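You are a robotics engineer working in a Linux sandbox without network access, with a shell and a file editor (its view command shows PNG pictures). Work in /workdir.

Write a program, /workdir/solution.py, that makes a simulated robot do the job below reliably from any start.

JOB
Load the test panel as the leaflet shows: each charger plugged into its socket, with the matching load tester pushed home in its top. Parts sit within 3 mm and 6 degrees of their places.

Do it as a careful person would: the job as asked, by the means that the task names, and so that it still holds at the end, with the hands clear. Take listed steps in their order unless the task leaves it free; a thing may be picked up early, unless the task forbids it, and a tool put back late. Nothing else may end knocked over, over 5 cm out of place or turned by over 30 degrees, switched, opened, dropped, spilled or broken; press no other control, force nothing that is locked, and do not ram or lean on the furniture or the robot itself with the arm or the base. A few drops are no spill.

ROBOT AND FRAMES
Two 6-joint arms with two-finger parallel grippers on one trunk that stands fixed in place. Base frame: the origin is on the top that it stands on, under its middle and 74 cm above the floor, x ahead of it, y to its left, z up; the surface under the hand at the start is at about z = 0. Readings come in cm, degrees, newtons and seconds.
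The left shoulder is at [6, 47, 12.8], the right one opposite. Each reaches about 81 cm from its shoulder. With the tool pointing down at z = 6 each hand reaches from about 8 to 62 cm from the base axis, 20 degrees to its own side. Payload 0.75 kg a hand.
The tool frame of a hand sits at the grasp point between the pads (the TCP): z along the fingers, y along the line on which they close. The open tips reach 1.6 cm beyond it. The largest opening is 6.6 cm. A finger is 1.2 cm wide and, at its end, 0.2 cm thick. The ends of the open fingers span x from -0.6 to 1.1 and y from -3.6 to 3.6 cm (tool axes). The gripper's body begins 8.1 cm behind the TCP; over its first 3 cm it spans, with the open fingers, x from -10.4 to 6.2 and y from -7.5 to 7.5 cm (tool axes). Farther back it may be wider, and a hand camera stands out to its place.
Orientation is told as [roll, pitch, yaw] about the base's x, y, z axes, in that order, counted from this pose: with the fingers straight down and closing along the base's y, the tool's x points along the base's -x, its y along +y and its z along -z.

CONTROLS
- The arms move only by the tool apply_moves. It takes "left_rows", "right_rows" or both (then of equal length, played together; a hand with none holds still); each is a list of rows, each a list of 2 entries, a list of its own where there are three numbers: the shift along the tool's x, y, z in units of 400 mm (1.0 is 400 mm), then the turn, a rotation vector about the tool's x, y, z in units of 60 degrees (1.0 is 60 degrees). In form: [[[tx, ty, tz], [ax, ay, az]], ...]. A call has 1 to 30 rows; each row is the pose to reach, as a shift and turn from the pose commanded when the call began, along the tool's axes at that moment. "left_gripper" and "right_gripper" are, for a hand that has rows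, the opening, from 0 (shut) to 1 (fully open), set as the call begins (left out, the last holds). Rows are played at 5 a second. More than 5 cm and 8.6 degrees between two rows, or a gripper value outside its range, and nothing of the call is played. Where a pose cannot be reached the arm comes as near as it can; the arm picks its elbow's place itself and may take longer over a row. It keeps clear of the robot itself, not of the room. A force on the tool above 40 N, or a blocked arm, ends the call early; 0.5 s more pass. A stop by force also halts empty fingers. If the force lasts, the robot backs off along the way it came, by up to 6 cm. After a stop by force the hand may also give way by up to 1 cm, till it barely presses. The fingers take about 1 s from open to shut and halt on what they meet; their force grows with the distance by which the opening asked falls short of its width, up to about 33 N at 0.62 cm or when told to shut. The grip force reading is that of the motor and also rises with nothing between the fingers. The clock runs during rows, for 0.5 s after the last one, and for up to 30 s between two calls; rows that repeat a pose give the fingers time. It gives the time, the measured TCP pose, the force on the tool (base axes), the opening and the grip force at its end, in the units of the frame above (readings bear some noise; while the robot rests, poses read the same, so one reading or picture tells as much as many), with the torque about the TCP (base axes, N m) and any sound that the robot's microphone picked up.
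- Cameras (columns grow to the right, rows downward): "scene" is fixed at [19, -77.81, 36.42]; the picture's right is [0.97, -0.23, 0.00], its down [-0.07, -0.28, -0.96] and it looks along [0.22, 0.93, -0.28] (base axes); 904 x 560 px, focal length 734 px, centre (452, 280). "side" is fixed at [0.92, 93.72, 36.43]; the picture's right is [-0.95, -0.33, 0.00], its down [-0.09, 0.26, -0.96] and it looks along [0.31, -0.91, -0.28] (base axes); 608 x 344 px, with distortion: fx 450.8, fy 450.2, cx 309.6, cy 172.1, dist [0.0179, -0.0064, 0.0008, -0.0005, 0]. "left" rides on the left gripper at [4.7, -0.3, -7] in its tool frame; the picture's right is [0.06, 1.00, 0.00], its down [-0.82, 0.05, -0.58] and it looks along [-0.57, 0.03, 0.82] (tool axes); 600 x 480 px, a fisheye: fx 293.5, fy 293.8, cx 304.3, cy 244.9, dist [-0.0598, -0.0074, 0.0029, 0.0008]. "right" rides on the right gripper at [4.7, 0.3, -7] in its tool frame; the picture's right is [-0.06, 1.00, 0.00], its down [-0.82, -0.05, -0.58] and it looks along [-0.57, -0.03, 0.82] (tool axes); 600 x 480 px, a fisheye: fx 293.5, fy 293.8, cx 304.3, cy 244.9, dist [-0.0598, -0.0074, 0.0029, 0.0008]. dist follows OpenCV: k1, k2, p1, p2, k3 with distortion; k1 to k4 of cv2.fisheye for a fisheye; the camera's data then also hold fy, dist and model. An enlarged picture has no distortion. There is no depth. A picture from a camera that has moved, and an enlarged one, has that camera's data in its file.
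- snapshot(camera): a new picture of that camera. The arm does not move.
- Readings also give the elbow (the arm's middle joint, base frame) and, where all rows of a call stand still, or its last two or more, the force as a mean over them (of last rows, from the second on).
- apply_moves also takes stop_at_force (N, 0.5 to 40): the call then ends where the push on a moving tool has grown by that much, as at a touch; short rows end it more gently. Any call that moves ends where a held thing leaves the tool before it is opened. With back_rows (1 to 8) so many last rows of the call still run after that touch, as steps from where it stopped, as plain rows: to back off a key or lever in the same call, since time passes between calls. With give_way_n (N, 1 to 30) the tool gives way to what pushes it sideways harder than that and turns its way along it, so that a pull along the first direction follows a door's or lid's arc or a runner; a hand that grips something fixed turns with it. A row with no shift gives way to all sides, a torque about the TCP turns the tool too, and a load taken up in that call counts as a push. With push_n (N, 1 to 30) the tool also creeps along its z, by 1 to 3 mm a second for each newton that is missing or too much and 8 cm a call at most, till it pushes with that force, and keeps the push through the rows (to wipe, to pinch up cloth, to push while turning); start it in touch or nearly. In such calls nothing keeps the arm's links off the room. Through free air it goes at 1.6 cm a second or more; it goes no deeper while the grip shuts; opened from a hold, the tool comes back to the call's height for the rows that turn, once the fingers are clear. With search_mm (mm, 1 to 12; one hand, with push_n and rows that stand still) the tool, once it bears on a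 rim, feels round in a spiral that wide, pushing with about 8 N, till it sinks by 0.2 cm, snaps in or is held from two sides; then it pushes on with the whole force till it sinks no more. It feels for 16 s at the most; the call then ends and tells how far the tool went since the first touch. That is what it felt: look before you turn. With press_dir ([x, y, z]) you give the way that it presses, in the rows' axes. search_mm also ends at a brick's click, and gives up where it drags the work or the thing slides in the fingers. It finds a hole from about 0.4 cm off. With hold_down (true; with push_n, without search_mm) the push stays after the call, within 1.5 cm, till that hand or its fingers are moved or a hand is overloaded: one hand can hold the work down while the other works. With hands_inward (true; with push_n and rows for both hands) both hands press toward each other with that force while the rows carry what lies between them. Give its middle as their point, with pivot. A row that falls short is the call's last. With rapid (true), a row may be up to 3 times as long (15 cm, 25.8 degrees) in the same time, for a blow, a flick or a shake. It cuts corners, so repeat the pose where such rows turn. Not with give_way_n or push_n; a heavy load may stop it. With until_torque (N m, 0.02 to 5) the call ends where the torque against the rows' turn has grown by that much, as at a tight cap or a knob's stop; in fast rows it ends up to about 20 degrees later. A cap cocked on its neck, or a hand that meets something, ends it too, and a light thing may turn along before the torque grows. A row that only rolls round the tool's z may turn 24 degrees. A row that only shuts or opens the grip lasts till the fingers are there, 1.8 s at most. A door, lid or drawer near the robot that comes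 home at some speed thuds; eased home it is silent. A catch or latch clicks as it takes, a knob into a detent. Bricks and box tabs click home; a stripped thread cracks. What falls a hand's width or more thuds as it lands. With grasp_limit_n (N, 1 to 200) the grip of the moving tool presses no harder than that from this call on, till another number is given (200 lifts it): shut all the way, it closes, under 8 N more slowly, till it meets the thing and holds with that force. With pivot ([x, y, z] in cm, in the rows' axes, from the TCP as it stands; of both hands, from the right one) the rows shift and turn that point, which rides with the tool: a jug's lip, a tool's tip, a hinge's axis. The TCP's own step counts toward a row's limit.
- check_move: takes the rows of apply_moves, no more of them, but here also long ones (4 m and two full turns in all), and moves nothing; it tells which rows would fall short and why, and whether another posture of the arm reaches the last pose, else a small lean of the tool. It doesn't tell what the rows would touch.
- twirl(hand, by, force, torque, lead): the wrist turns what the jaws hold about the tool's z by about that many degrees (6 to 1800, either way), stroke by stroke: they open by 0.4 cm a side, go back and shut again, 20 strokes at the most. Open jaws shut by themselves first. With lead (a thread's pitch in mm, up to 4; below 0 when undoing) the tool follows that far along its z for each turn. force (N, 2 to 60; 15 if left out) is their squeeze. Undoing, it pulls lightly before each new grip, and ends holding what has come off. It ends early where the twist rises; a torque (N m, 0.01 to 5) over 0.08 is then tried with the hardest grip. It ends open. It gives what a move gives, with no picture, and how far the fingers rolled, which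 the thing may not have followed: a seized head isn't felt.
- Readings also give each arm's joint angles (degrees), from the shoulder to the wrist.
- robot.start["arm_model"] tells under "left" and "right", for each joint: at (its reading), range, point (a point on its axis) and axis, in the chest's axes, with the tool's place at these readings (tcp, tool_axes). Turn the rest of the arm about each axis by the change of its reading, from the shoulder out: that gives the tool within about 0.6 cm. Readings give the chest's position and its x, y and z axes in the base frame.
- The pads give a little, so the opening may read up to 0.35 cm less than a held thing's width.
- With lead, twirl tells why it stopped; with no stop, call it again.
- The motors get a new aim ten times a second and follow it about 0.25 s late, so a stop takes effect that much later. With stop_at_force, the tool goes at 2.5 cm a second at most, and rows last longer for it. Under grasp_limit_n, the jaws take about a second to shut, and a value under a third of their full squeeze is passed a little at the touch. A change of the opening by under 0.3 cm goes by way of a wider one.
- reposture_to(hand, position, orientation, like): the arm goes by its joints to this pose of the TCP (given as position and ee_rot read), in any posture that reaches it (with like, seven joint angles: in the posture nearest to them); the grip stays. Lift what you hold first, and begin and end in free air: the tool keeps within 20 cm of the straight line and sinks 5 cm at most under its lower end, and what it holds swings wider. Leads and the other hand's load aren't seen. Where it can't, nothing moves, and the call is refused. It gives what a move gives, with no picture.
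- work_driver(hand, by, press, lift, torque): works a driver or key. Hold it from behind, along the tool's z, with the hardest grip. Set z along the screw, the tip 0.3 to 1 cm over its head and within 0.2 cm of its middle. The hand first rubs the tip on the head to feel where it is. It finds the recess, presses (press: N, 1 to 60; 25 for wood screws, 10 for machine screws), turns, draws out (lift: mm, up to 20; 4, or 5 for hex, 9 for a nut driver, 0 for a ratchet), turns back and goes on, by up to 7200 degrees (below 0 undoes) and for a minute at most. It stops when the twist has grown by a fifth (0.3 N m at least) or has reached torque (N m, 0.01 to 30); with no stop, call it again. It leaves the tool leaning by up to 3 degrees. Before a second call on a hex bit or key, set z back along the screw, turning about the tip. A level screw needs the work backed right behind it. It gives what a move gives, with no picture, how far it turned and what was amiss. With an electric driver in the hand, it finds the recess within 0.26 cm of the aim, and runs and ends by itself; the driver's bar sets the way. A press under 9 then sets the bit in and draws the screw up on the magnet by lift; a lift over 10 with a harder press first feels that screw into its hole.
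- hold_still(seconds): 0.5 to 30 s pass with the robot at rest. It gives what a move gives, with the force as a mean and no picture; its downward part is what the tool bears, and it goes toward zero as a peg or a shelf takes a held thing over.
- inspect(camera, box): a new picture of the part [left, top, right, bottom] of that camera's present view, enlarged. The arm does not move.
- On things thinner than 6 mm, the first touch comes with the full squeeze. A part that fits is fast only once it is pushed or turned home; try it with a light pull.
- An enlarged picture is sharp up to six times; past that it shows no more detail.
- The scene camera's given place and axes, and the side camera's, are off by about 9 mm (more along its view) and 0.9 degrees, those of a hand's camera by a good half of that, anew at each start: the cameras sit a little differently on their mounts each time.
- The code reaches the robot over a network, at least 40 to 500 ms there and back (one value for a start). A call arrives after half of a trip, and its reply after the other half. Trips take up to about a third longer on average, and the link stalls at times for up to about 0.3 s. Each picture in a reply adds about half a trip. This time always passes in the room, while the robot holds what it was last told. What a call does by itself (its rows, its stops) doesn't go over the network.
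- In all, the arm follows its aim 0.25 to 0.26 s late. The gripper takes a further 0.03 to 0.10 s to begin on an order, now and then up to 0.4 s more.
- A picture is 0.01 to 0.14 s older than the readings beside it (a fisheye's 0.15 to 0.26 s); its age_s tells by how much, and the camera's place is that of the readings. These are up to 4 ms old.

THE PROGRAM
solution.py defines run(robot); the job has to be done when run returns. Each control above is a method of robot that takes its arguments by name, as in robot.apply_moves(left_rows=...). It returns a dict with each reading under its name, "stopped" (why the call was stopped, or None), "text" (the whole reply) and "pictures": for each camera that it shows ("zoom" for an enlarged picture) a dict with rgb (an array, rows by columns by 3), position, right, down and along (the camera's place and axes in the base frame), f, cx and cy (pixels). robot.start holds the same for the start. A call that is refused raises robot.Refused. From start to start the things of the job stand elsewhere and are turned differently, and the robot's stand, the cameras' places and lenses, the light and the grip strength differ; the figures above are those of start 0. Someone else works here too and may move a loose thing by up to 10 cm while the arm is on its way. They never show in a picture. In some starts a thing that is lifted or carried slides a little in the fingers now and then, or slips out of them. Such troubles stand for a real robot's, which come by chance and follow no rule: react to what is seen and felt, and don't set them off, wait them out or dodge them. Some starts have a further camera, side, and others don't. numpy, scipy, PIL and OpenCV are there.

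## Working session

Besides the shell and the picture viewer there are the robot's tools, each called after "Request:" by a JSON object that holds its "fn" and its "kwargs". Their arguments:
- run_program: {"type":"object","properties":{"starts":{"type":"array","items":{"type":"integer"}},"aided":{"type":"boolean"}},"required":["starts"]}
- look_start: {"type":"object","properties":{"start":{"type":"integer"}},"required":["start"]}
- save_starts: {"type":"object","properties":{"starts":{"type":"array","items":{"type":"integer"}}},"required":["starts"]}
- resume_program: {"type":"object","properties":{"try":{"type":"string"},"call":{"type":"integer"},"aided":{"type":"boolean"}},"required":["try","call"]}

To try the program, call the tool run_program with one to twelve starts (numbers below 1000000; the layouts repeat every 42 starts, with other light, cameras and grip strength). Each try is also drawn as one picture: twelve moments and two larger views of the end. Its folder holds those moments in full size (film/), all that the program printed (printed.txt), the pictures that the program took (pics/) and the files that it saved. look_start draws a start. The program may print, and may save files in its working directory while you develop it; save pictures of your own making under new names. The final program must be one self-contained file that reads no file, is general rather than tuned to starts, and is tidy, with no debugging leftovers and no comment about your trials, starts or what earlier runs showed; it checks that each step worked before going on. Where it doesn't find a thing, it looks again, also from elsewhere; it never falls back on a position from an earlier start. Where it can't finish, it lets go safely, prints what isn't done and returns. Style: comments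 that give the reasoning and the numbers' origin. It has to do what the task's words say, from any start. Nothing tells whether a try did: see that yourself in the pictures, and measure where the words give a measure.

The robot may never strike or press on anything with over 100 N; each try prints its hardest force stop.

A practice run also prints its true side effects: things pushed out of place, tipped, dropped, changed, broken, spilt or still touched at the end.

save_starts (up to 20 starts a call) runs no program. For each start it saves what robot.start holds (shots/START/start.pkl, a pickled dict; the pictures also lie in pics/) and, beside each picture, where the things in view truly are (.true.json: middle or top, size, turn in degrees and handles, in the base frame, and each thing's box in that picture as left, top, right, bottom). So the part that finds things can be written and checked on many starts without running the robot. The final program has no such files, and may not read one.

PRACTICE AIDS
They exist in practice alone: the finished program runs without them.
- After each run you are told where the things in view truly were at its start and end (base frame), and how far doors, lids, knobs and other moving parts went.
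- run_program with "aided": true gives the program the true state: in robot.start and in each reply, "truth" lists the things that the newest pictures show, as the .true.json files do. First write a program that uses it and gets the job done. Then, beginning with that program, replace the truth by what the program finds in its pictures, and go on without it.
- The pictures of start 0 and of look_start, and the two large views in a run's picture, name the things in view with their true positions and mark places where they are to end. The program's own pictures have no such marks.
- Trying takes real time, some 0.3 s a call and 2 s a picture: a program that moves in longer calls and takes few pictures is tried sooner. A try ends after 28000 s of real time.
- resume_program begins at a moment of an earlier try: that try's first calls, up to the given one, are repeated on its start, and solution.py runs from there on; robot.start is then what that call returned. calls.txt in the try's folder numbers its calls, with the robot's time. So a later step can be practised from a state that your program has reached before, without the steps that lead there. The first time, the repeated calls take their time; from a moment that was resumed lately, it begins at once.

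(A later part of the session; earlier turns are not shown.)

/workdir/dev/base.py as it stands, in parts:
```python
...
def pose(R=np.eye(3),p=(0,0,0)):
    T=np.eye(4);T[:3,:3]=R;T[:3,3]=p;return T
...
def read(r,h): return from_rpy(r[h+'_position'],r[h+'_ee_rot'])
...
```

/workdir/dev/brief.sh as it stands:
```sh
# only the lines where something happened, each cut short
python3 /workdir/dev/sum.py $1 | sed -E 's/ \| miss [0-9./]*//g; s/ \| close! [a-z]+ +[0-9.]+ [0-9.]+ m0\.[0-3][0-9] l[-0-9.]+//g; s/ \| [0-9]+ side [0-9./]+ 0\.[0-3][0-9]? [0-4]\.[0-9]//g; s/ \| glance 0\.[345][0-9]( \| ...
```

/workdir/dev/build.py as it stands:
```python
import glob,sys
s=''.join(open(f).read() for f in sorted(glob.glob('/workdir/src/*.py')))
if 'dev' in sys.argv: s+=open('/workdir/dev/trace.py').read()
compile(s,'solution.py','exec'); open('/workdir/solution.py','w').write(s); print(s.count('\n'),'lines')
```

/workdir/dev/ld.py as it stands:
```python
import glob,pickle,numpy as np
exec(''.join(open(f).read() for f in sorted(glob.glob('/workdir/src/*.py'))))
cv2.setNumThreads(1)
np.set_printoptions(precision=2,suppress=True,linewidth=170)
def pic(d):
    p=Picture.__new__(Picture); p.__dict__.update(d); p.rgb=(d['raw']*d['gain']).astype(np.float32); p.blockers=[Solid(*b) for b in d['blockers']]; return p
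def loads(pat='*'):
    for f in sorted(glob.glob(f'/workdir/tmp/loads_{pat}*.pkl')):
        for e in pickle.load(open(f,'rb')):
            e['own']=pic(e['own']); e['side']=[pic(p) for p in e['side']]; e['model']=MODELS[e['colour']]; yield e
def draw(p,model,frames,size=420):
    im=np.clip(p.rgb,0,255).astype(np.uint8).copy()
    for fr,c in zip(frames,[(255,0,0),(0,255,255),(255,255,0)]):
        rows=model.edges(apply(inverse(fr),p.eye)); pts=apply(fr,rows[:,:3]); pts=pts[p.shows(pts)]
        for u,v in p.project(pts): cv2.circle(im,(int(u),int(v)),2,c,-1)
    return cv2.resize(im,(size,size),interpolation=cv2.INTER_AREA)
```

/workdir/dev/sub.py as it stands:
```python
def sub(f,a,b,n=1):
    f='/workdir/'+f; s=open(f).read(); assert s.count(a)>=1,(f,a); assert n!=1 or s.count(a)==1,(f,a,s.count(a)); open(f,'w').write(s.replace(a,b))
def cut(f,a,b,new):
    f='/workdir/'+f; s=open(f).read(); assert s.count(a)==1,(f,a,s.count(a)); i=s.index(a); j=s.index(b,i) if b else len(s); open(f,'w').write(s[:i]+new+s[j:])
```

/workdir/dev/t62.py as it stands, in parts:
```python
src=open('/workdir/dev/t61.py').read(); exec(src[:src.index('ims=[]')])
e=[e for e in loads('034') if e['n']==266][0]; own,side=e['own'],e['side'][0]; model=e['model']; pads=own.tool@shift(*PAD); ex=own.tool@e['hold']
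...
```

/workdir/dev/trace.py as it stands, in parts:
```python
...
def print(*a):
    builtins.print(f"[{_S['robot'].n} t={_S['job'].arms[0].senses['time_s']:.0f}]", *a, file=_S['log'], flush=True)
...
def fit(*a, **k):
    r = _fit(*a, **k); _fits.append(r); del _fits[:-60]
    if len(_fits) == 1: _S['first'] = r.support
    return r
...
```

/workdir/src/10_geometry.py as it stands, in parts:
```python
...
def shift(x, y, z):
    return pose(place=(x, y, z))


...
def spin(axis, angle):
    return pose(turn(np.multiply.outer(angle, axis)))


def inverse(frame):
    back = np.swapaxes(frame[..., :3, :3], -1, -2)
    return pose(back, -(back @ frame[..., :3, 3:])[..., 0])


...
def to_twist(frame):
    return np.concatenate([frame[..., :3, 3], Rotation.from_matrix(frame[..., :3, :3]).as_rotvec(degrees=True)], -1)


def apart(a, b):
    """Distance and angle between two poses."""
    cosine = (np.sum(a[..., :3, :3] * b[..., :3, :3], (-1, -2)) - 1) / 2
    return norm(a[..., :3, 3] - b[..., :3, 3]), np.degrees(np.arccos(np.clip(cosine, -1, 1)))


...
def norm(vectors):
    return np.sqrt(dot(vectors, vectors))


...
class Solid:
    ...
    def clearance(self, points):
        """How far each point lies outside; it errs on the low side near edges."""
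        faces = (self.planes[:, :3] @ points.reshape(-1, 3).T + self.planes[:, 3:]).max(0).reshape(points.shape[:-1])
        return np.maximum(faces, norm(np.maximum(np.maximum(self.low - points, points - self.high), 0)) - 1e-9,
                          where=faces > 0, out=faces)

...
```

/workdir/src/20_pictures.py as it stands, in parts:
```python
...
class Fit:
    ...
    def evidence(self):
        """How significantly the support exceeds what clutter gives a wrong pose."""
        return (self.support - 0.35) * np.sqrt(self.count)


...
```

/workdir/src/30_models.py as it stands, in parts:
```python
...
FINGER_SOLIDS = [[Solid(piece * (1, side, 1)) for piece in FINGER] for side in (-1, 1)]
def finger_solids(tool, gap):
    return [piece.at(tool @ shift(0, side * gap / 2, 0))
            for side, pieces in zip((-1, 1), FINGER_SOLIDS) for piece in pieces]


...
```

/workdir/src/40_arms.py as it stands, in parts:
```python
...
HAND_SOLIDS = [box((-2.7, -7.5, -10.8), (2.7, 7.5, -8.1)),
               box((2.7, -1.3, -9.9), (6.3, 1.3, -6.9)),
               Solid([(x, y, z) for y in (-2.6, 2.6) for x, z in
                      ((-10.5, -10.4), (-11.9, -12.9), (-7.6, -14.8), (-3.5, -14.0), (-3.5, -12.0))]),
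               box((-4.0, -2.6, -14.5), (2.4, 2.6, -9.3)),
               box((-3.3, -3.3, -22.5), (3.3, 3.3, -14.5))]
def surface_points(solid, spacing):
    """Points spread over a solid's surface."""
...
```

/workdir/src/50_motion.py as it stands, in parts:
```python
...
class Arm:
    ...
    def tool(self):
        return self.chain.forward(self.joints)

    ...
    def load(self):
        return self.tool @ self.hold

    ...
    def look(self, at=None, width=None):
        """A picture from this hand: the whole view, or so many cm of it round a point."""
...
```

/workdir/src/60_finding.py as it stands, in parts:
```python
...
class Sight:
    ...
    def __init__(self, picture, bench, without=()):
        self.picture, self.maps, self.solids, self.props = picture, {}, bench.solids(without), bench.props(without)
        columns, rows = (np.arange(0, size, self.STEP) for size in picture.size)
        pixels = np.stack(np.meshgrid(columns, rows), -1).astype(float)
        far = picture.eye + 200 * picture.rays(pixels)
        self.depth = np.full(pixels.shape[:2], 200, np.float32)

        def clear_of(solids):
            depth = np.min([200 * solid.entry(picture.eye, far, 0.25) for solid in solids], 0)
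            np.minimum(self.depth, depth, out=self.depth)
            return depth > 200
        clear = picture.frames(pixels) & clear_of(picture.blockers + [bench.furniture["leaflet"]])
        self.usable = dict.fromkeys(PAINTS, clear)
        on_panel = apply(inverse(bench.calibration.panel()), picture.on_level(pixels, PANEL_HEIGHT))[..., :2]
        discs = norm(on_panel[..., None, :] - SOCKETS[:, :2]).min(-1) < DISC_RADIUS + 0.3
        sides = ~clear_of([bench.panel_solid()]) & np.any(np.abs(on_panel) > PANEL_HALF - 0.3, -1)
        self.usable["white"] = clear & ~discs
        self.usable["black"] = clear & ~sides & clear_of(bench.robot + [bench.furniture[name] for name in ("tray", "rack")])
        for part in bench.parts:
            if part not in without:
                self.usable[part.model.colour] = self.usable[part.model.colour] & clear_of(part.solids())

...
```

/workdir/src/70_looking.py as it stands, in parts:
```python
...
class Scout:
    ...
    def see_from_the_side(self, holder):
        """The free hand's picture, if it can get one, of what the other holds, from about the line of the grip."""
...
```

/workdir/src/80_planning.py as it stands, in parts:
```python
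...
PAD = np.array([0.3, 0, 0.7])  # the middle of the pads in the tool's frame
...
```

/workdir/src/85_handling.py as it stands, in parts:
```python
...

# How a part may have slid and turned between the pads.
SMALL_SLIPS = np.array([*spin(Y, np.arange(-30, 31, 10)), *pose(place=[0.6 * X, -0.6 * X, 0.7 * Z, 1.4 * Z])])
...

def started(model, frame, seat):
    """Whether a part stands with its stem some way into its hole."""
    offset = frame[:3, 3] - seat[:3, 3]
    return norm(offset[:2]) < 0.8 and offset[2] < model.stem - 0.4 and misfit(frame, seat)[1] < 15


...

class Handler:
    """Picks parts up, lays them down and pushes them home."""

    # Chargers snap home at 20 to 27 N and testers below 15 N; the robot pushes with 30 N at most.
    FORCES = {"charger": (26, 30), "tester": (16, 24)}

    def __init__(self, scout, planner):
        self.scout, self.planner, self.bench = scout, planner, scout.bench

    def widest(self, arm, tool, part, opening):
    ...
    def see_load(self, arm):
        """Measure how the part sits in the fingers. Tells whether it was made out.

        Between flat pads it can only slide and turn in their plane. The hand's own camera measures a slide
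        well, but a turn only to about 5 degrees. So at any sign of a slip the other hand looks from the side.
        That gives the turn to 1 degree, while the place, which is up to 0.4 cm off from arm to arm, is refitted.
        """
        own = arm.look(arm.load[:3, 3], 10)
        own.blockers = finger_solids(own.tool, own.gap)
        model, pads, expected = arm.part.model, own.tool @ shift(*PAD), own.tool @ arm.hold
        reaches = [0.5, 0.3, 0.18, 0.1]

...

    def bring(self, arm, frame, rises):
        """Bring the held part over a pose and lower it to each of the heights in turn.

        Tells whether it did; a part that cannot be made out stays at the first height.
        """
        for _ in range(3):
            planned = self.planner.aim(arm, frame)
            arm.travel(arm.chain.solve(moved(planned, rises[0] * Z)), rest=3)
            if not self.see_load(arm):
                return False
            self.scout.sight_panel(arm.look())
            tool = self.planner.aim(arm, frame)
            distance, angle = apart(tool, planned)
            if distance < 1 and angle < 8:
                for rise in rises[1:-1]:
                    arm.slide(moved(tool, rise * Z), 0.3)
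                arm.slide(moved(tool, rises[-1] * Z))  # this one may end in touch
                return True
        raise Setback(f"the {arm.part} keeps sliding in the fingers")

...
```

```bash
cd /workdir; cat > dev/t64.py <<'E'
src=open('/workdir/dev/t61.py').read(); exec(src[:src.index('ims=[]')])
for pat,n,p in (('034',317,pose()),('034',327,pose()),('034',266,pose()),('032_start128',299,spin(Y,15)@shift(1.3,0,-1.5)),('032_start159',223,spin(Y,15)@shift(1.3,0,-1.5)),('032_start128',448,pose())):
    e=[e for e in loads(pat) if e['n']==n][0]; own=e['own']; model=e['model']; pads=own.tool@shift(*PAD); ex=pads@p@inverse(pads)@own.tool@e['hold']
    far=pads@ALL_SLIPS@inverse(pads)@ex; far = far[model.body.clearance((inverse(far) @ pads)[:, :3, 3]) < 1.8]
    sl=lambda F,r:[fit([own],model,f,pads,[.6,.1,.6,1,10,1],r) for f in F]
    R=sorted(sl(far,[.6]),key=lambda f:-f.support)[:40]; print(n,len(far))
    F=sorted(sl([r.frame for r in R],[.5,.3,.18,.1]),key=lambda f:-f.support); seen=[]
    for f in F:
        if all(apart(f.frame,g)[0]>.5 for g in seen) and len(seen)<5: seen.append(f.frame); print('  ',round(f.support,2),f.count,round(f.evidence(),1),to_twist(inverse(pads)@f.frame@inverse(own.tool@e['hold'])@pads)[[0,2,4]].round(1))
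E
python3 dev/t64.py
```

```text
317 744
   0.67 67 2.6 [-2.2 -4.8 21.6]
   0.59 60 1.9 [-1.8 -5.3 20.4]
   0.56 76 1.9 [  2.2   0.2 101. ]
   0.56 164 2.7 [1.7 0.3 6.7]
   0.55 164 2.6 [  1.4   0.2 -14.2]
327 744
   0.7 59 2.7 [  -1.9   -2.8 -152.7]
   0.62 146 3.3 [ 1.1 -0.8 63.8]
   0.57 72 1.9 [-2.2 -3.8 21.3]
   0.47 96 1.2 [ -2.2  -2.6 -64.9]
   0.44 164 1.2 [ 2.8  0.6 15.6]
266 734
   0.73 61 3.0 [-2.7 -2.7 94.1]
   0.63 136 3.2 [ -0.7   2.2 -32.3]
   0.5 157 1.9 [-2.9  3.2 53. ]
   0.41 164 0.7 [   1.3    3.8 -101.5]
   0.39 148 0.5 [ -0.7   3.6 110. ]
299 707
   0.71 70 3.0 [-2.2 -4.6 39.8]
   0.67 160 4.1 [-0.1 -0.2 -4.3]
   0.56 96 2.1 [-0.1  0.9 15. ]
   0.4 160 0.7 [ 1.1 -2.3 15.7]
   0.37 126 0.3 [  0.2  -0.6 -90.3]
223 679
   0.72 62 2.9 [-2.5 -5.1 18.3]
   0.62 88 2.5 [ -1.5   0.9 -27.3]
   0.61 164 3.4 [-0.1 -0.2 -5.4]
   0.59 162 3.1 [ -0.4  -0.4 -26.9]
   0.46 164 1.4 [  0.8  -1.8 -27.7]
448 594
   0.76 99 4.0 [  0.1  -0.2 -16. ]
   0.74 100 3.9 [ -0.3  -0.6 -42.1]
   0.65 100 3.0 [  0.8  -1.8 -42. ]
   0.65 80 2.7 [  0.1  -0.7 -32. ]
   0.61 63 2.0 [ -0.9   3.1 -25.2]
```

```bash
cd /workdir; python3 - <<'E'
exec(open('/workdir/dev/sub.py').read())
cut('src/85_handling.py','# How a part may have slid','def started(model','')
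sub('src/85_handling.py','''class Handler:
''','''class LoadView:
    """A hand's own picture of the part that it holds. Between flat pads that can only slide and turn in their plane."""

    SMALL_SLIPS = np.array([*spin(Y, np.arange(-30, 31, 10)), *pose(place=[0.6 * X, -0.6 * X, 0.7 * Z, 1.4 * Z])])
    ALL_SLIPS = np.array([shift(0.8 * x, 0, 0.8 * z) @ spin(Y, 20 * turns)
                          for x, z, turns in itertools.product(range(-4, 5), range(-4, 5), range(-5, 6))])
    SLIDING, TURNING = [0.3, 0.1, 0.3, 0.5, 0.5, 0.5], [0.6, 0.1, 0.6, 1, 10, 1]  # how free a fit is

    def __init__(self, arm):
        self.own = arm.look(arm.load[:3, 3], 10)
        self.own.blockers = finger_solids(self.own.tool, self.own.gap)
        self.model, self.pads, self.expected = arm.part.model, self.own.tool @ shift(*PAD), self.own.tool @ arm.hold
        self.usual_count = fit([self.own], self.model, self.expected, self.pads, self.SLIDING, [0.5]).count

    def refit(self, frame, spread, side=None, reaches=(0.5, 0.3, 0.18, 0.1)):
        found = fit([side or self.own], self.model, frame, self.pads, spread, reaches)
        if side is None:  # an outline that is largely out of sight fits too easily
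            found.support *= min(found.count / (0.8 * self.usual_count + 1), 1)
        return found

    def slipped(self, slips):
        """The poses after those of the slips that leave the part within reach of the fingertips."""
        frames = self.pads @ slips @ inverse(self.pads) @ self.expected
        return list(frames[self.model.body.clearance((inverse(frames) @ self.pads)[:, :3, 3]) < 1.8])

    def likely_poses(self):
        rough = [self.refit(frame, self.TURNING, reaches=[0.6]) for frame in self.slipped(self.ALL_SLIPS)]
        return [found.frame for found in sorted(rough, key=lambda found: -found.support)[:25]]

    def likelihood(self, found):
        """A part that has both slid and turned is less likely than one that has done either."""
        twist = to_twist(inverse(self.pads) @ found.frame @ inverse(self.expected) @ self.pads)
        return found.support - 0.1 * min(norm(twist[:3]) / 0.45, abs(twist[4]) / 4, 1.5)

    def best(self, guesses):
        return max((self.refit(frame, self.TURNING) for frame in guesses), key=self.likelihood)

    def best_with(self, side, guesses):
        """The fit in a picture from the side and its refit in the own one that are best together."""
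        fits = [self.refit(frame, self.TURNING, side) for frame in guesses]
        return max(((found, self.refit(found.frame, self.SLIDING)) for found in fits),
                   key=lambda pair: self.likelihood(pair[0]) + pair[1].support)


class Handler:
''')
cut('src/85_handling.py','''        Between flat pads it can only slide and turn in their plane. The hand''','''    def bring(''','''        The hand's own camera measures a slide well, but a turn only to about 5 degrees. So at any sign of a
        slip the other hand looks from the side. That gives the turn to 1 degree, while the place, which is up
        to 0.4 cm off from arm to arm, is taken from the own picture.
        """
        view = LoadView(arm)
        guesses = view.slipped(view.SMALL_SLIPS)
        best, rival = view.refit(view.expected, view.SLIDING), view.best(guesses)
        if best.support < max(0.5, rival.support - 0.05) or apart(best.frame, view.expected)[0] > 0.45:
            guesses += view.likely_poses()
            rival = view.best(guesses)
            if rival.support > best.support + 0.15:
                best = rival
            for picture in self.scout.see_from_the_side(arm):
                side, own = view.best_with(picture, guesses + [rival.frame])
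                if side.support + own.support > best.support + 0.4:
                    best = own if own.support > 0.4 else side
        if best.support > 0.4:
            arm.hold = inverse(view.own.tool) @ best.frame
        return best.support > 0.4

''')
E
python3 dev/t63.py 032 4 > tmp/o2.txt & python3 dev/t61.py 034 5;  python3 dev/t61.py 029_start143 5; wait; cat tmp/o2.txt
```

```text
182 182 whi k0 [ 1.4  0.8 10. ] 9s 0.1/2 0.0/0 0.0/0 0.0/1
182 192 whi k1 [ 1.3 -0.3 63.1] 8s 0.0/0 0.0/0 0.0/0 0.0/0
182 266 bla k0 [ -0.5   2.  -40. ] 8s 0.2/8 0.0/0 0.0/0 1.8/0
182 317 bla k0 [1.7 0.3 7.1] 8s 0.0/1 0.0/1 0.0/1 0.0/1
182 327 bla k1 [ 1.  -0.8 64.8] 11s 0.0/2 0.0/0 0.0/0 0.0/1
182 334 bla k2 [ 1.1 -0.9 63.9] 8s 0.0/1 0.0/0 0.0/0 0.0/1
182 341 bla k3 [ 1.1 -0.8 61. ] 9s 0.0/0 0.0/0 0.0/0 0.0/0
182 352 bla k4 [ 0.8 -1.  71.3] 9s 0.0/2 0.0/1 0.0/1 0.0/1
182 359 bla k5 [ 0.9 -1.  71. ] 8s 0.0/2 0.0/1 0.0/0 0.0/1
182 407 bla k0 [-0.3 -0.   0.9] 9s 0.1/1 0.0/0 0.0/0 0.1/2
143 70 gre k0 [-0.  -0.2  0. ] 0s 0.0/0 0.0/1 0.0/1 0.0/2
143 80 gre k1 [-0.1  0.1  0. ] 0s 0.0/0 0.0/2 0.0/2 0.0/1
143 129 whi k0 [-0.1 -0.2  0.1] 0s 0.0/0 0.0/1 0.0/0 0.0/0
143 322 yel k0 [0.  0.1 0.3] 0s 0.0/0 0.1/1 0.0/1 1.0/27
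Still running in the background as job /tmp/bash_jobs.1000/0f44b7eacea2 (pid 14564).
```

```bash
cd /workdir; sleep 120; cat /tmp/bash_jobs.1000/0f44b7eacea2/stdout | tail -26; python3 dev/build.py dev; grep -n "'first'" dev/trace.py
```

```text
182 182 whi k0 [ 1.4  0.8 10. ] 9s 0.1/2 0.0/0 0.0/0 0.0/1
182 192 whi k1 [ 1.3 -0.3 63.1] 8s 0.0/0 0.0/0 0.0/0 0.0/0
182 266 bla k0 [ -0.5   2.  -40. ] 8s 0.2/8 0.0/0 0.0/0 1.8/0
182 317 bla k0 [1.7 0.3 7.1] 8s 0.0/1 0.0/1 0.0/1 0.0/1
182 327 bla k1 [ 1.  -0.8 64.8] 11s 0.0/2 0.0/0 0.0/0 0.0/1
182 334 bla k2 [ 1.1 -0.9 63.9] 8s 0.0/1 0.0/0 0.0/0 0.0/1
182 341 bla k3 [ 1.1 -0.8 61. ] 9s 0.0/0 0.0/0 0.0/0 0.0/0
182 352 bla k4 [ 0.8 -1.  71.3] 9s 0.0/2 0.0/1 0.0/1 0.0/1
182 359 bla k5 [ 0.9 -1.  71. ] 8s 0.0/2 0.0/1 0.0/0 0.0/1
182 407 bla k0 [-0.3 -0.   0.9] 9s 0.1/1 0.0/0 0.0/0 0.1/2
143 70 gre k0 [-0.  -0.2  0. ] 0s 0.0/0 0.0/1 0.0/1 0.0/2
143 80 gre k1 [-0.1  0.1  0. ] 0s 0.0/0 0.0/2 0.0/2 0.0/1
143 129 whi k0 [-0.1 -0.2  0.1] 0s 0.0/0 0.0/1 0.0/0 0.0/0
143 322 yel k0 [0.  0.1 0.3] 0s 0.0/0 0.1/1 0.0/1 1.0/27
2342 lines
26:    if len(_fits) == 1: _S['first'] = r.support
51:    print(' load', f'sup {_S['first']:.2f}/{f.support:.2f} n {f.count}', d[:3], d[3:].round(1), '' if _S['robot'].n == n + 1 else f'SIDE from {n}', _true(a.part, a.load)); return r
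```

```bash
cd /workdir; sed -i 's/if len(_fits) == 1: _S/if len(_fits) == 2: _S/' dev/trace.py; sed -n 18,30p dev/trace.py; python3 dev/build.py dev; sleep 150; cat tmp/o2.txt
```

```text
def _true(p, frame):
    tr = [t for e in _S['robot'].seen[-4:] for t in (e[2].get('truth') or [] if isinstance(e[2], dict) else [])]
    mid = apply(frame, -p.model.stem / 2 * Z); tr = [np.array(t['centre']) for t in tr[::-1] if t.get('name', '').startswith(p.model.colour) and 'centre' in t]
    return '' if not tr else f"TRUE {(min(tr, key=lambda t: round(norm(t - mid) / 2)) - mid)}"
_fits = []
_fit = fit
def fit(*a, **k):
    r = _fit(*a, **k); _fits.append(r); del _fits[:-60]
    if len(_fits) == 2: _S['first'] = r.support
    return r
_sil = silhouette
def silhouette(*a):
    r = _S['sil'] = _sil(*a); return r
2342 lines
128 69 gre k0 [ 0.   0.  -2.7] 11s 0.0/3 0.0/0 0.0/0
128 141 bla k0 [-0.1 -0.2 -1.8] 8s 0.2/1 0.0/0 0.0/0
128 151 bla k1 [-0.   0.  -2.3] 8s 0.2/3 0.0/1 0.0/1
128 183 whi k1 [ 0.  -0.1 -2. ] 7s 0.1/2 0.0/0 0.0/0
128 223 bla k0 [-0.1 -0.1 -1.5] 11s 0.0/3 0.0/4 0.0/4
128 299 gre k0 [-0.  -0.2 -1. ] 11s 0.0/2 0.0/0 0.0/0
128 339 yel k1 [  0.1  -0.5 -12.5] 8s 0.0/1 0.0/0 0.0/0
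128 448 yel k1 [  0.1  -0.2 -15.6] 7s 0.0/1 0.0/0 0.0/0
149 167 whi k0 [-0.  -0.1 -0.5] 8s 0.0/1 0.1/2 0.1/2
149 175 whi k1 [ 0.2  0.  89.9] 9s 0.1/3 0.0/2 0.0/2
149 272 whi k0 [ 0.3  0.3 -1.6] 9s 0.6/2 0.0/0 0.0/0
149 300 gre k0 [ 0.  -0.1 -1. ] 9s 0.0/2 0.1/4 0.1/4
149 328 gre k0 [ 0.  -0.1  1.7] 9s 0.1/2 0.2/6 0.0/0
157 139 bla k0 [-0.  -0.3 -1.8] 9s 0.1/1 0.0/0 0.0/0
157 226 bla k0 [-0.   0.   4.5] 8s 0.0/0 0.0/0 0.0/0
157 253 bla k0 [-0.  -0.2 -2.2] 7s 0.1/2 0.0/0 0.0/0
157 263 bla k1 [-0.   0.  -1.2] 8s 0.1/1 0.0/0 0.0/0
159 98 gre k1 [ 0.2 -0.1 -1.3] 7s 0.1/2 0.0/0 0.0/2
159 156 whi k1 [ 0.1 -0.1 -5.4] 9s 0.0/1 0.0/0 0.0/0
159 223 bla k0 [-0.1 -0.1 -1.4] 7s 0.2/2 0.0/0 0.0/0
159 234 bla k1 [ 0.  -0.1 -2.8] 7s 1.8/22 0.0/0 0.0/1
159 258 whi k0 [ 0.  -0.1 -1.1] 8s 0.0/1 0.0/0 0.0/1
159 290 whi k1 [ 0.  -0.1 -2.2] 8s 0.0/1 0.0/0 0.0/0
159 318 gre k0 [-0.2 -0.1 -1. ] 8s 0.0/6 0.0/2 0.0/1
```

Request:
{"fn": "run_program", "kwargs": {"starts": [182,213,218,224]}}

```text
start 182: the program ran to its end; ended at 1017 s after 453 calls; force stops 0; side effects: none; picture: runs/035_start182/film.png
truly, at the start (base frame, cm): white fast charger middle [20.0, 33.6, 1.4], turned -55.0 degrees; yellow load tester middle [40.6, -30.8, 3.8], turned -90.0 degrees; black fast charger middle [19.1, 17.7, 1.4], turned 86.0 degrees; red load tester middle [40.6, -20.2, 3.8], turned -90.0 degrees; green fast charger middle [47.9, 11.9, 1.4], turned -119.0 degrees; blue load tester middle [40.6, -25.5, 3.8], turned -90.0 degrees; green fast charger middle [49.4, 2.5, 1.4], turned 66.0 degrees; blue load tester middle [33.4, -25.5, 3.8], turned -90.0 degrees; white fast charger middle [46.3, 21.0, 1.4], turned 6.0 degrees; yellow load tester middle [33.4, -30.8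, 3.8], turned -90.0 degrees; black fast charger middle [55.9, 27.9, 1.4], turned -41.0 degrees; red load tester middle [33.4, -20.2, 3.8], turned -90.0 degrees; leaflet middle [66.2, 0.4, 13.3], turned -87.0 degrees
truly, at the end (base frame, cm): white fast charger middle [37.5, 9.0, 6.6], turned 90.0 degrees; yellow load tester middle [37.5, 8.9, 12.2], turned -90.0 degrees; black fast charger middle [28.5, -7.0, 6.6], turned 90.0 degrees; red load tester middle [37.5, 1.1, 12.2], turned -90.0 degrees; green fast charger middle [28.5, 9.0, 6.6], turned 90.0 degrees; blue load tester middle [28.5, 9.0, 12.2], turned -90.0 degrees; green fast charger middle [37.5, -7.0, 6.6], turned 90.0 degrees; blue load tester middle [37.5, -7.0, 12.2], turned 90.0 degrees; white fast charger middle [28.5, 1.1, 6.6], turned 90.0 degrees; yellow load tester middle [28.5, 1.1, 12.3], turned 90.0 degrees; black fast charger middle [37.5, 1.0, 6.6], turned 90.0 degrees; red load tester middle [28.5, -6.9, 12.2], turned -90.0 degrees

start 213: the program ran to its end; ended at 1078 s after 457 calls; force stops 0; side effects: none; picture: runs/035_start213/film.png
truly, at the start (base frame, cm): white fast charger middle [18.5, 27.9, 1.4], turned -165.0 degrees; yellow load tester middle [40.6, -30.8, 3.8], turned -90.0 degrees; black fast charger middle [60.1, 23.8, 1.4], turned -44.0 degrees; red load tester middle [40.6, -20.2, 3.8], turned -90.0 degrees; green fast charger middle [57.1, 36.9, 1.4], turned -78.0 degrees; blue load tester middle [40.6, -25.5, 3.8], turned -90.0 degrees; green fast charger middle [43.3, 45.4, 1.4], turned 93.0 degrees; blue load tester middle [33.4, -25.5, 3.8], turned -90.0 degrees; white fast charger middle [26.8, 32.2, 2.2], turned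 122.0 degrees; yellow load tester middle [33.4, -30.8, 3.8], turned -90.0 degrees; black fast charger middle [48.7, 10.6, 1.4], turned 86.0 degrees; red load tester middle [33.4, -20.2, 3.8], turned -90.0 degrees; leaflet middle [65.5, -6.6, 13.3], turned -91.0 degrees
truly, at the end (base frame, cm): white fast charger middle [28.5, 1.0, 6.6], turned 90.0 degrees; yellow load tester middle [37.4, 9.1, 12.2], turned -91.0 degrees; black fast charger middle [28.5, -7.0, 6.6], turned 90.0 degrees; red load tester middle [37.5, 1.0, 12.2], turned -90.0 degrees; green fast charger middle [28.5, 9.0, 6.6], turned 90.0 degrees; blue load tester middle [37.5, -7.0, 12.2], turned -90.0 degrees; green fast charger middle [37.5, -7.0, 6.6], turned 90.0 degrees; blue load tester middle [28.5, 9.0, 12.2], turned -90.0 degrees; white fast charger middle [37.5, 9.0, 6.6], turned 90.0 degrees; yellow load tester middle [28.5, 1.1, 12.2], turned -91.0 degrees; black fast charger middle [37.5, 1.0, 6.6], turned 90.0 degrees; red load tester middle [28.5, -6.9, 12.2], turned 90.0 degrees

start 218: the program ran to its end; ended at 1148 s after 505 calls; force stops 0; side effects: none; picture: runs/035_start218/film.png
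truly, at the start (base frame, cm): white fast charger middle [13.8, 14.7, 1.4], turned 158.0 degrees; yellow load tester middle [40.6, -30.8, 3.8], turned -90.0 degrees; black fast charger middle [12.8, 31.7, 1.4], turned 65.0 degrees; red load tester middle [40.6, -20.2, 3.8], turned -90.0 degrees; green fast charger middle [51.3, -0.7, 1.4], turned -21.0 degrees; blue load tester middle [40.6, -25.5, 3.8], turned -90.0 degrees; green fast charger middle [50.2, 27.3, 1.4], turned 76.0 degrees; blue load tester middle [33.4, -25.5, 3.8], turned -90.0 degrees; white fast charger middle [50.4, 11.9, 1.4], turned 61.0 degrees; yellow load tester middle [33.4, -30.8, 3.8], turned -90.0 degrees; black fast charger middle [21.3, 20.3, 1.4], turned -130.0 degrees; red load tester middle [33.4, -20.2, 3.8], turned -90.0 degrees; leaflet middle [66.8, 0.3, 13.3], turned -90.0 degrees
truly, at the end (base frame, cm): white fast charger middle [37.5, 9.0, 6.6], turned 90.0 degrees; yellow load tester middle [37.5, 8.9, 12.2], turned -90.0 degrees; black fast charger middle [37.5, 1.0, 6.6], turned 90.0 degrees; red load tester middle [37.5, 1.1, 12.2], turned -90.0 degrees; green fast charger middle [37.5, -7.0, 6.6], turned 90.0 degrees; blue load tester middle [37.5, -7.0, 12.2], turned 90.0 degrees; green fast charger middle [28.5, 9.0, 6.6], turned 90.0 degrees; blue load tester middle [28.5, 9.1, 12.2], turned 90.0 degrees; white fast charger middle [28.5, 1.1, 6.6], turned 90.0 degrees; yellow load tester middle [28.5, 1.1, 12.3], turned 90.0 degrees; black fast charger middle [28.5, -7.0, 6.6], turned 90.0 degrees; red load tester middle [28.5, -7.0, 12.2], turned 90.0 degrees

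start 224: the program ran to its end; ended at 1037 s after 453 calls; force stops 0; side effects: none; picture: runs/035_start224/film.png
truly, at the start (base frame, cm): white fast charger middle [20.0, 33.6, 1.4], turned -55.0 degrees; yellow load tester middle [40.6, -30.8, 3.8], turned -90.0 degrees; black fast charger middle [19.1, 17.7, 1.4], turned 86.0 degrees; red load tester middle [40.6, -20.2, 3.8], turned -90.0 degrees; green fast charger middle [47.9, 11.9, 1.4], turned -119.0 degrees; blue load tester middle [40.6, -25.5, 3.8], turned -90.0 degrees; green fast charger middle [49.4, 2.5, 1.4], turned 66.0 degrees; blue load tester middle [33.4, -25.5, 3.8], turned -90.0 degrees; white fast charger middle [46.3, 21.0, 1.4], turned 6.0 degrees; yellow load tester middle [33.4, -30.8, 3.8], turned -90.0 degrees; black fast charger middle [55.9, 27.9, 1.4], turned -41.0 degrees; red load tester middle [33.4, -20.2, 3.8], turned -90.0 degrees; leaflet middle [66.2, 0.4, 13.3], turned -87.0 degrees
truly, at the end (base frame, cm): white fast charger middle [37.5, 9.1, 6.6], turned 90.0 degrees; yellow load tester middle [37.5, 9.2, 12.2], turned -90.0 degrees; black fast charger middle [28.5, -7.0, 6.6], turned 90.0 degrees; red load tester middle [37.5, 1.1, 12.2], turned -90.0 degrees; green fast charger middle [28.5, 9.0, 6.6], turned 90.0 degrees; blue load tester middle [28.5, 9.0, 12.2], turned -90.0 degrees; green fast charger middle [37.5, -7.0, 6.6], turned 90.0 degrees; blue load tester middle [37.5, -6.9, 12.2], turned 90.0 degrees; white fast charger middle [28.5, 1.0, 6.6], turned 90.0 degrees; yellow load tester middle [28.5, 1.0, 12.2], turned 90.0 degrees; black fast charger middle [37.5, 1.0, 6.6], turned 90.0 degrees; red load tester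 middle [28.5, -6.9, 12.2], turned 89.0 degrees
```

```bash
cd /workdir; sh dev/brief.sh 035 300 60
```

```text
== 035_start182
422 red t R seat c0.7 w2.2 0>0t | 4:S 0.01 3s | 453 The panel is loaded. | 453 cpu 138 panel [32.89  1.16  0.24]
== 035_start213
84 bla c L seat c6.8 w4.4 49>42t | glance 0.10 NONE | 87 !black charger is no longer where it was | close! black  5.51 11.16 m0.74 l3.6 | 93 !no hand can get at the black charger
143 whi c L seat c4.7 w2.8 48>42t | 4:no 0.21 5s | plain:no 0.14 8s | 168 !white charger is not home yet | thumb:S -0.13 5s
254 bla c L rest c13.8 w4.4 15>0u | 271 side 0.39/0.56 0.52 2.1
429 red t R seat c0.7 w2.2 0>0t | 4:S -0.12 4s | 457 The panel is loaded. | 457 cpu 149 panel [33.    1.52  0.87]
== 035_start218
105 whi c L seat c5.8 w4.4 36>54u | the held thing left the tool| 116 !left arm was stopped: stopped in row 1 (left hand): the held thing left the tool
146 whi c L seat c6.1 w4.4 36>54t | the held thing left the tool| 156 !left arm was stopped: stopped in row 20 (left hand): the held thing left the tool
186 whi c L seat c6.7 w2.8 24>66u | 4:no 0.27 10s | 207 side 0.48/0.51 0.16 5.6 | plain:no 0.23 8s | 211 !white charger is not home yet | thumb:S 0.03 5s
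324 gre c L seat c2.1 w4.4 78>12t | 341 side 0.48/0.55 0.99 1.8 | 4:S -0.29 4s
477 red t R seat c0.7 w2.2 0>0t | 4:S -0.05 4s | 505 The panel is loaded. | 505 cpu 172 panel [32.76  0.81  0.27]
== 035_start224
425 red t R seat c0.7 w2.2 0>0t | 4:S 0.02 3s | 453 The panel is loaded. | 453 cpu 137 panel [32.92  1.17  0.22]
```

```bash
cd /workdir; rm -f runs/035_*/tape.pkl.tmp; cat src/00_head.py; sed -n 100,160p src/10_geometry.py; cat src/40_arms.py; awk 'length>120{print FILENAME": "FNR": "length}' src/*.py; python3 dev/build.py; python3 - <<'E'
import ast,re,collections
s=open('/workdir/solution.py').read(); t=ast.parse(s)
names=collections.Counter(re.findall(r'[A-Za-z_]\w*',re.sub(r'#.*','',s)))
for n in ast.walk(t):
    if isinstance(n,(ast.FunctionDef,ast.ClassDef)) and names[n.name]<2: print('unused',n.name)
    if isinstance(n,ast.Name) and isinstance(n.ctx,ast.Store) and names[n.id]<2: print('unused var',n.id,n.lineno)
    if isinstance(n,ast.Attribute) and isinstance(n.ctx,ast.Store) and names[n.attr]<2: print('unused attr',n.attr)
    if isinstance(n,ast.FunctionDef):
        used={m.id for m in ast.walk(n) if isinstance(m,ast.Name) and isinstance(m.ctx,ast.Load)}
        for a in n.args.args:
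            if a.arg not in used and a.arg!='self': print('unused arg',n.name,a.arg)
        for m in ast.walk(n):
            if isinstance(m,ast.Name) and isinstance(m.ctx,ast.Store) and m.id not in used and m.id!='_': print('unused local',n.name,m.id)
E
```

```text
"""Load the test panel as its leaflet shows: six chargers into their sockets, then six load testers into them.

1. Both hand cameras look at the panel from several postures, which calibrates the soft arms to about 1 mm.
2. Wide views give the furniture and the parts; an enlarged view of the leaflet gives the layout.
3. Each part is looked at closely, picked and pushed home till it snaps. Chargers mostly lie flat and have
   to stand, so the hand takes them at a slant; where that is awkward, it first lays them on the panel.
4. After any setback the hands are emptied and the robot looks again before it goes on.
"""
    return np.array(list(itertools.product(*zip(low, high))), float)


class Solid:
    """A convex body, kept as its corners and the planes of its faces."""

    def __init__(self, points, planes=None):
        self.points = np.asarray(points, float)
        if planes is None:
            planes = np.unique(ConvexHull(self.points).equations.round(5), axis=0)
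        self.planes = planes
        self.low, self.high = self.points.min(0), self.points.max(0)

    def at(self, frame):
        return Solid(apply(frame, self.points), self.planes @ inverse(frame))

    def clearance(self, points):
        """How far each point lies outside; it errs on the low side near edges."""
        faces = (self.planes[:, :3] @ points.reshape(-1, 3).T + self.planes[:, 3:]).max(0).reshape(points.shape[:-1])
        return np.maximum(faces, norm(np.maximum(np.maximum(self.low - points, points - self.high), 0)) - 1e-9,
                          where=faces > 0, out=faces)

    def entry(self, eye, points, margin=0.0):
        """The share of the way from the eye to each point at which it meets the body, grown by the margin."""
        start = self.planes[:, :3] @ eye + self.planes[:, 3] - margin
        slope = self.planes[:, :3] @ (points - eye).reshape(-1, 3).T + 1e-12
        crossing = -start[:, None] / slope
        enter = np.where(slope < 0, crossing, 0).max(0, initial=0)
        return np.where(enter < np.where(slope > 0, crossing, np.inf).min(0), enter, np.inf).reshape(points.shape[:-1])

    def hides(self, eye, points, margin=0.0):
        return self.entry(eye, points, margin) < 1


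def box(low, high):
    return Solid(corners(low, high))


def column(middle, radius, height):
    """An upright eight-sided prism round a cylinder that stands on the bench."""
    ring = spin(Z, np.arange(0, 360, 45))[:, :3, 0] * radius * 1.08 + np.r_[middle, 0]
    return Solid(np.concatenate([ring, ring + height * Z]))


def bar(a, b, radius):
    frame = pose(axes_from(b - a, (0.3, 0.9, 0.1)), a)
    return box((-radius, -radius, -radius), (radius, radius, norm(b - a) + radius)).at(frame)


def least_clearance(points, solids, limit):
    """For each of a stack of point sets, its distance from the nearest solid, up to the limit."""
    least = np.full(len(points), float(limit))
    low, high = points.min(1) - limit, points.max(1) + limit
    for solid in solids:
        sets = np.flatnonzero(np.all((low < solid.high) & (high > solid.low), -1))
        if len(sets):
            some = points[sets]
            rows, columns = np.nonzero(np.all((some > solid.low - limit) & (some < solid.high + limit), -1))
            np.minimum.at(least, sets[rows], solid.clearance(some[rows, columns]))
    return least

# ---------------------------------------------------------------- the arms

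# Link lengths as robot.start["arm_model"] gives them: the elbow lies 30 cm up and 6 cm forward of
# the shoulder, the forearm is 30 cm long, and the three wrist axes meet 20 cm behind the TCP.
UPPER_ARM, FOREARM, WRIST = np.array([6.0, 0, 30.0]), 30.0, 20.0
HAND_DOWN = np.diag([-1.0, 1.0, -1.0])
FLANGE = turn(-90 * Y) @ HAND_DOWN
# The joints' ranges less a reserve for sag. The elbow stays bent and the wrist bent one way, which
# keeps the arm off its singular postures and gives each pose exactly one set of joint angles.
JOINT_LOW = np.array([-150, -95, 24, -165, 14, -168])
JOINT_HIGH = np.array([150, 66, 168, 165, 121, 168])
OPEN = 6.6

# The gripper behind the fingers, measured in side views: rail, hand camera, the unused camera
# housing on the other side, motor and wrist.
HAND_SOLIDS = [box((-2.7, -7.5, -10.8), (2.7, 7.5, -8.1)),
               box((2.7, -1.3, -9.9), (6.3, 1.3, -6.9)),
               Solid([(x, y, z) for y in (-2.6, 2.6) for x, z in
                      ((-10.5, -10.4), (-11.9, -12.9), (-7.6, -14.8), (-3.5, -14.0), (-3.5, -12.0))]),
               box((-4.0, -2.6, -14.5), (2.4, 2.6, -9.3)),
               box((-3.3, -3.3, -22.5), (3.3, 3.3, -14.5))]


def surface_points(solid, spacing):
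    """Points spread over a solid's surface."""
    points = []
    for a, b, c in solid.points[ConvexHull(solid.points).simplices]:
        count = int(max(norm(a - b), norm(b - c), norm(c - a)) / spacing * 2) + 1
        points += [a + (b - a) * i / count + (c - a) * j / count
                   for i in range(count + 1) for j in range(count + 1 - i)]
    points = np.array(points)
    _, first = np.unique(np.floor(points / spacing), axis=0, return_index=True)
    return np.unique(np.concatenate([solid.points, points[first]]), axis=0)


HAND_POINTS = np.concatenate([surface_points(solid, size) for solid, size in zip(HAND_SOLIDS, (1.5, 1.3, 1.5, 2.5, 2.5))])
FINGER_POINTS = np.concatenate([surface_points(solid, size) for solid, size in zip(FINGER_SOLIDS[1], (0.8, 1.4))])


def finger_points(gap):
    points = FINGER_POINTS + gap / 2 * Y
    return np.concatenate([points, points * (1, -1, 1)])


def gripper_solids(tool, gap):
    return finger_solids(tool, gap) + [solid.at(tool) for solid in HAND_SOLIDS]


class Chain:
    """Closed-form kinematics of one arm: as its readings have it, or on its calibrated foot."""

    def __init__(self, start, hand, calibration=None):
        model = start["arm_model"][hand]
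        self.hand, self.calibration = hand, calibration
        self.shoulder = np.add(model["point"][1], start["chest position"])
        self.sense = np.sign(model["axis"][0][2])  # the arms' turning joints are mirrored

    def base(self):
        return moved(self.calibration.foot(self.hand) if self.calibration else pose(), self.shoulder)

    def links(self, joints):
        """The elbow's place, the wrist's place and the tool's pose."""
        q = np.moveaxis(joints, -1, 0)[..., None]
        base = self.base()
        axes = base[..., :3, :3] @ turn(self.sense * q[0] * Z) @ turn(q[1] * Y)
        elbow = base[..., :3, 3] + axes @ UPPER_ARM
        axes = axes @ turn((q[2] - 90) * Y)
        wrist = elbow + FOREARM * axes[..., 0]
        axes = axes @ turn(self.sense * q[3] * X) @ turn(q[4] * Y) @ turn(self.sense * q[5] * X) @ FLANGE
        return elbow, wrist, pose(axes, wrist + WRIST * axes[..., 2])

    def forward(self, joints):
        return self.links(joints)[2]

    def solve(self, tools):
        """Joint angles for a pose or a stack of poses; beyond its reach the arm is taken as straight."""
        tools = inverse(self.base()) @ tools
        wrist = tools[..., :3, 3] - WRIST * tools[..., :3, 2]
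        upper, crook, span = norm(UPPER_ARM), np.arctan2(UPPER_ARM[0], UPPER_ARM[2]), norm(wrist)
        swing = np.arctan2(wrist[..., 1], wrist[..., 0])
        at_shoulder = np.arccos(np.clip((upper ** 2 + span ** 2 - FOREARM ** 2) / (2 * upper * span), -1, 1))
        at_elbow = np.arccos(np.clip((upper ** 2 + FOREARM ** 2 - span ** 2) / (2 * upper * FOREARM), -1, 1))
        lean = np.arctan2(norm(wrist[..., :2]), wrist[..., 2]) - at_shoulder - crook
        bend = np.pi - at_elbow + crook
        dip = lean + bend - np.pi / 2
        ahead = np.stack([np.cos(swing) * np.cos(dip), np.sin(swing) * np.cos(dip), -np.sin(dip)], -1)
        side = np.stack([-np.sin(swing), np.cos(swing), 0 * swing], -1)
        m = np.stack([ahead, side, np.cross(ahead, side)], -2) @ tools[..., :3, :3] @ FLANGE.T
        return np.degrees(np.stack([self.sense * swing, lean, bend,
                                    self.sense * np.arctan2(m[..., 1, 0], -m[..., 2, 0]),
                                    np.arccos(np.clip(m[..., 0, 0], -1, 1)),
                                    self.sense * np.arctan2(m[..., 0, 1], m[..., 0, 2])], -1))


class Calibration:
    """A least-squares estimate of what is off at this start.

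    The arms' true poses differ from their readings by a steady offset in each joint and in each arm's
    foot, and each hand camera sits a little off its mount. Every picture of the panel tells about all
    this and about the panel's place; a handful from different postures bring the model to about 1 mm.
    """

    # For each arm six joint offsets, its camera's twist and its foot's twist, then the panel's x, y and yaw.
    SPREAD = np.array(2 * ([1.2, 0.6, 0.6, 3.0, 2.0, 2.5] + [0.5] * 6 + [0.35, 0.35, 0.15, 0.3, 0.3, 0.01])
                      + [100, 100, 30])

    def __init__(self):
        self.values, self.knows_panel = np.zeros(len(self.SPREAD)), False
        self.sightings, self.misfit = [], 0.0

    def offsets(self, hand):
        return self.values[..., 18 * HANDS.index(hand):][..., :6]

    def mount(self, hand):
        return from_twist(self.values[..., 18 * HANDS.index(hand):][..., 6:12])

    def foot(self, hand):
        return from_twist(self.values[..., 18 * HANDS.index(hand):][..., 12:18])

    def panel(self):
        return pose(turn(self.values[..., -1:] * Z), self.values[..., -3:] * (1, 1, 0) + PANEL_HEIGHT * Z)

    def add(self, miss, noise):
        """Take in a sighting, unless it is at odds with the rest; miss() is its disagreement with the values."""
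        sightings = self.sightings + [(miss, np.linalg.inv(np.linalg.cholesky(noise)))]
        before = values = self.values
        for _ in range(3):
            self.values = values + 0.01 * np.eye(len(values) + 1, len(values), -1)  # as they are, and each one nudged
            errors = np.hstack([self.values / self.SPREAD] + [miss() @ scale.T for miss, scale in sightings])
            values = values - np.linalg.lstsq((errors[1:] - errors[0]).T / 0.01, errors[0], rcond=None)[0]
        misfit = errors[0] @ errors[0]
        if misfit > self.misfit + 60:  # ten times what six good numbers add
            self.values = before
            return False
        self.values, self.sightings, self.misfit = values, sightings, misfit
        return True
src/40_arms.py: 37: 122
src/60_finding.py: 114: 124
2266 lines
unused run
unused arg likeness picture
unused arg likeness frame
unused __str__
```

```bash
cd /workdir; python3 - <<'E'
exec(open('/workdir/dev/sub.py').read())
sub('src/40_arms.py','''HAND_POINTS = np.concatenate([surface_points(solid, size) for solid, size in zip(HAND_SOLIDS, (1.5, 1.3, 1.5, 2.5, 2.5))])
FINGER_POINTS = np.concatenate([surface_points(solid, size) for solid, size in zip(FINGER_SOLIDS[1], (0.8, 1.4))])
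''','''HAND_POINTS = np.concatenate(list(map(surface_points, HAND_SOLIDS, (1.5, 1.3, 1.5, 2.5, 2.5))))
FINGER_POINTS = np.concatenate(list(map(surface_points, FINGER_SOLIDS[1], (0.8, 1.4))))
''')
sub('src/60_finding.py','''        self.usable["black"] = clear & ~sides & clear_of(bench.robot + [bench.furniture[name] for name in ("tray", "rack")])
''','''        dark = bench.robot + [bench.furniture["tray"], bench.furniture["rack"]]
        self.usable["black"] = clear & ~sides & clear_of(dark)
''')
E
ls pics | head -30; ls runs/035_start224/pics | sed -n 1,60p | tr '\n' ' '; grep -n -i "leaflet\|layout" runs/035_start224/log.txt | head
```

```text
m0.png
m1.png
000_left.json 000_left.png 000_right.json 000_right.png 000_scene.json 000_scene.png 000_side.json 000_side.png 006_left.json 006_left.png 009_left.json 009_left.png 011_left.json 011_left.png 014_left.json 014_left.png 016_left.json 016_left.png 019_left.json 019_left.png 023_right.json 023_right.png 025_right.json 025_right.png 028_right.json 028_right.png 030_right.json 030_right.png 033_right.json 033_right.png 035_right.json 035_right.png 038_right.json 038_right.png 042_left.json 042_left.png 045_left.json 045_left.png 047_left.json 047_left.png 050_left.json 050_left.png 052_left.json 052_left.png 055_left.json 055_left.png 057_left.json 057_left.png 060_left.json 060_left.png 064_right.json 064_right.png 067_right.json 067_right.png 070_zoom.json 070_zoom.png 074_zoom.json 074_zoom.png 077_zoom.json 077_zoom.png 
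```

View /workdir/runs/035_start218/film.png

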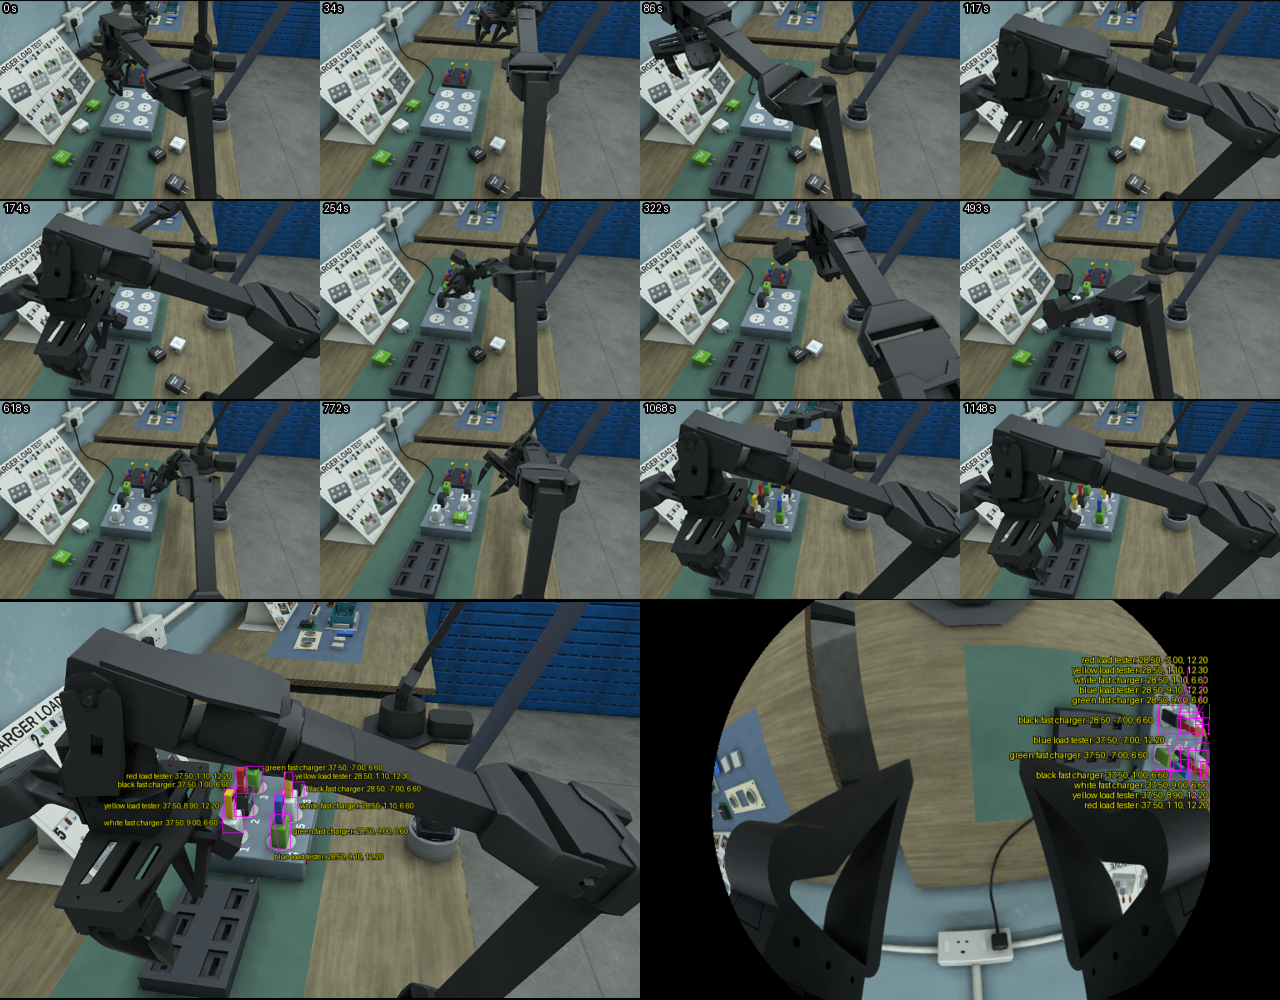

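```bash
cd /workdir; ls -la tmp/*.png | head -40; ls start0/pics; python3 - <<'E'
import cv2
a=cv2.imread('/workdir/runs/035_start224/pics/070_zoom.png'); print(a.shape)
E
```

```text
-rw-r--r-- 1 agent agent 1193100 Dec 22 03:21 tmp/a.png
-rw-r--r-- 1 agent agent  416882 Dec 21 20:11 tmp/b.png
-rw-r--r-- 1 agent agent  926374 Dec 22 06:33 tmp/m.png
-rw-r--r-- 1 agent agent 5355972 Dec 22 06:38 tmp/m2.png
-rw-r--r-- 1 agent agent   71699 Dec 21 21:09 tmp/u2.png
-rw-r--r-- 1 agent agent  605793 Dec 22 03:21 tmp/w17.png
-rw-r--r-- 1 agent agent  587422 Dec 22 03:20 tmp/w33.png
000_left.json
000_left.png
000_right.json
000_right.png
000_scene.json
000_scene.png
000_side.json
000_side.png
(600, 600, 3)
```

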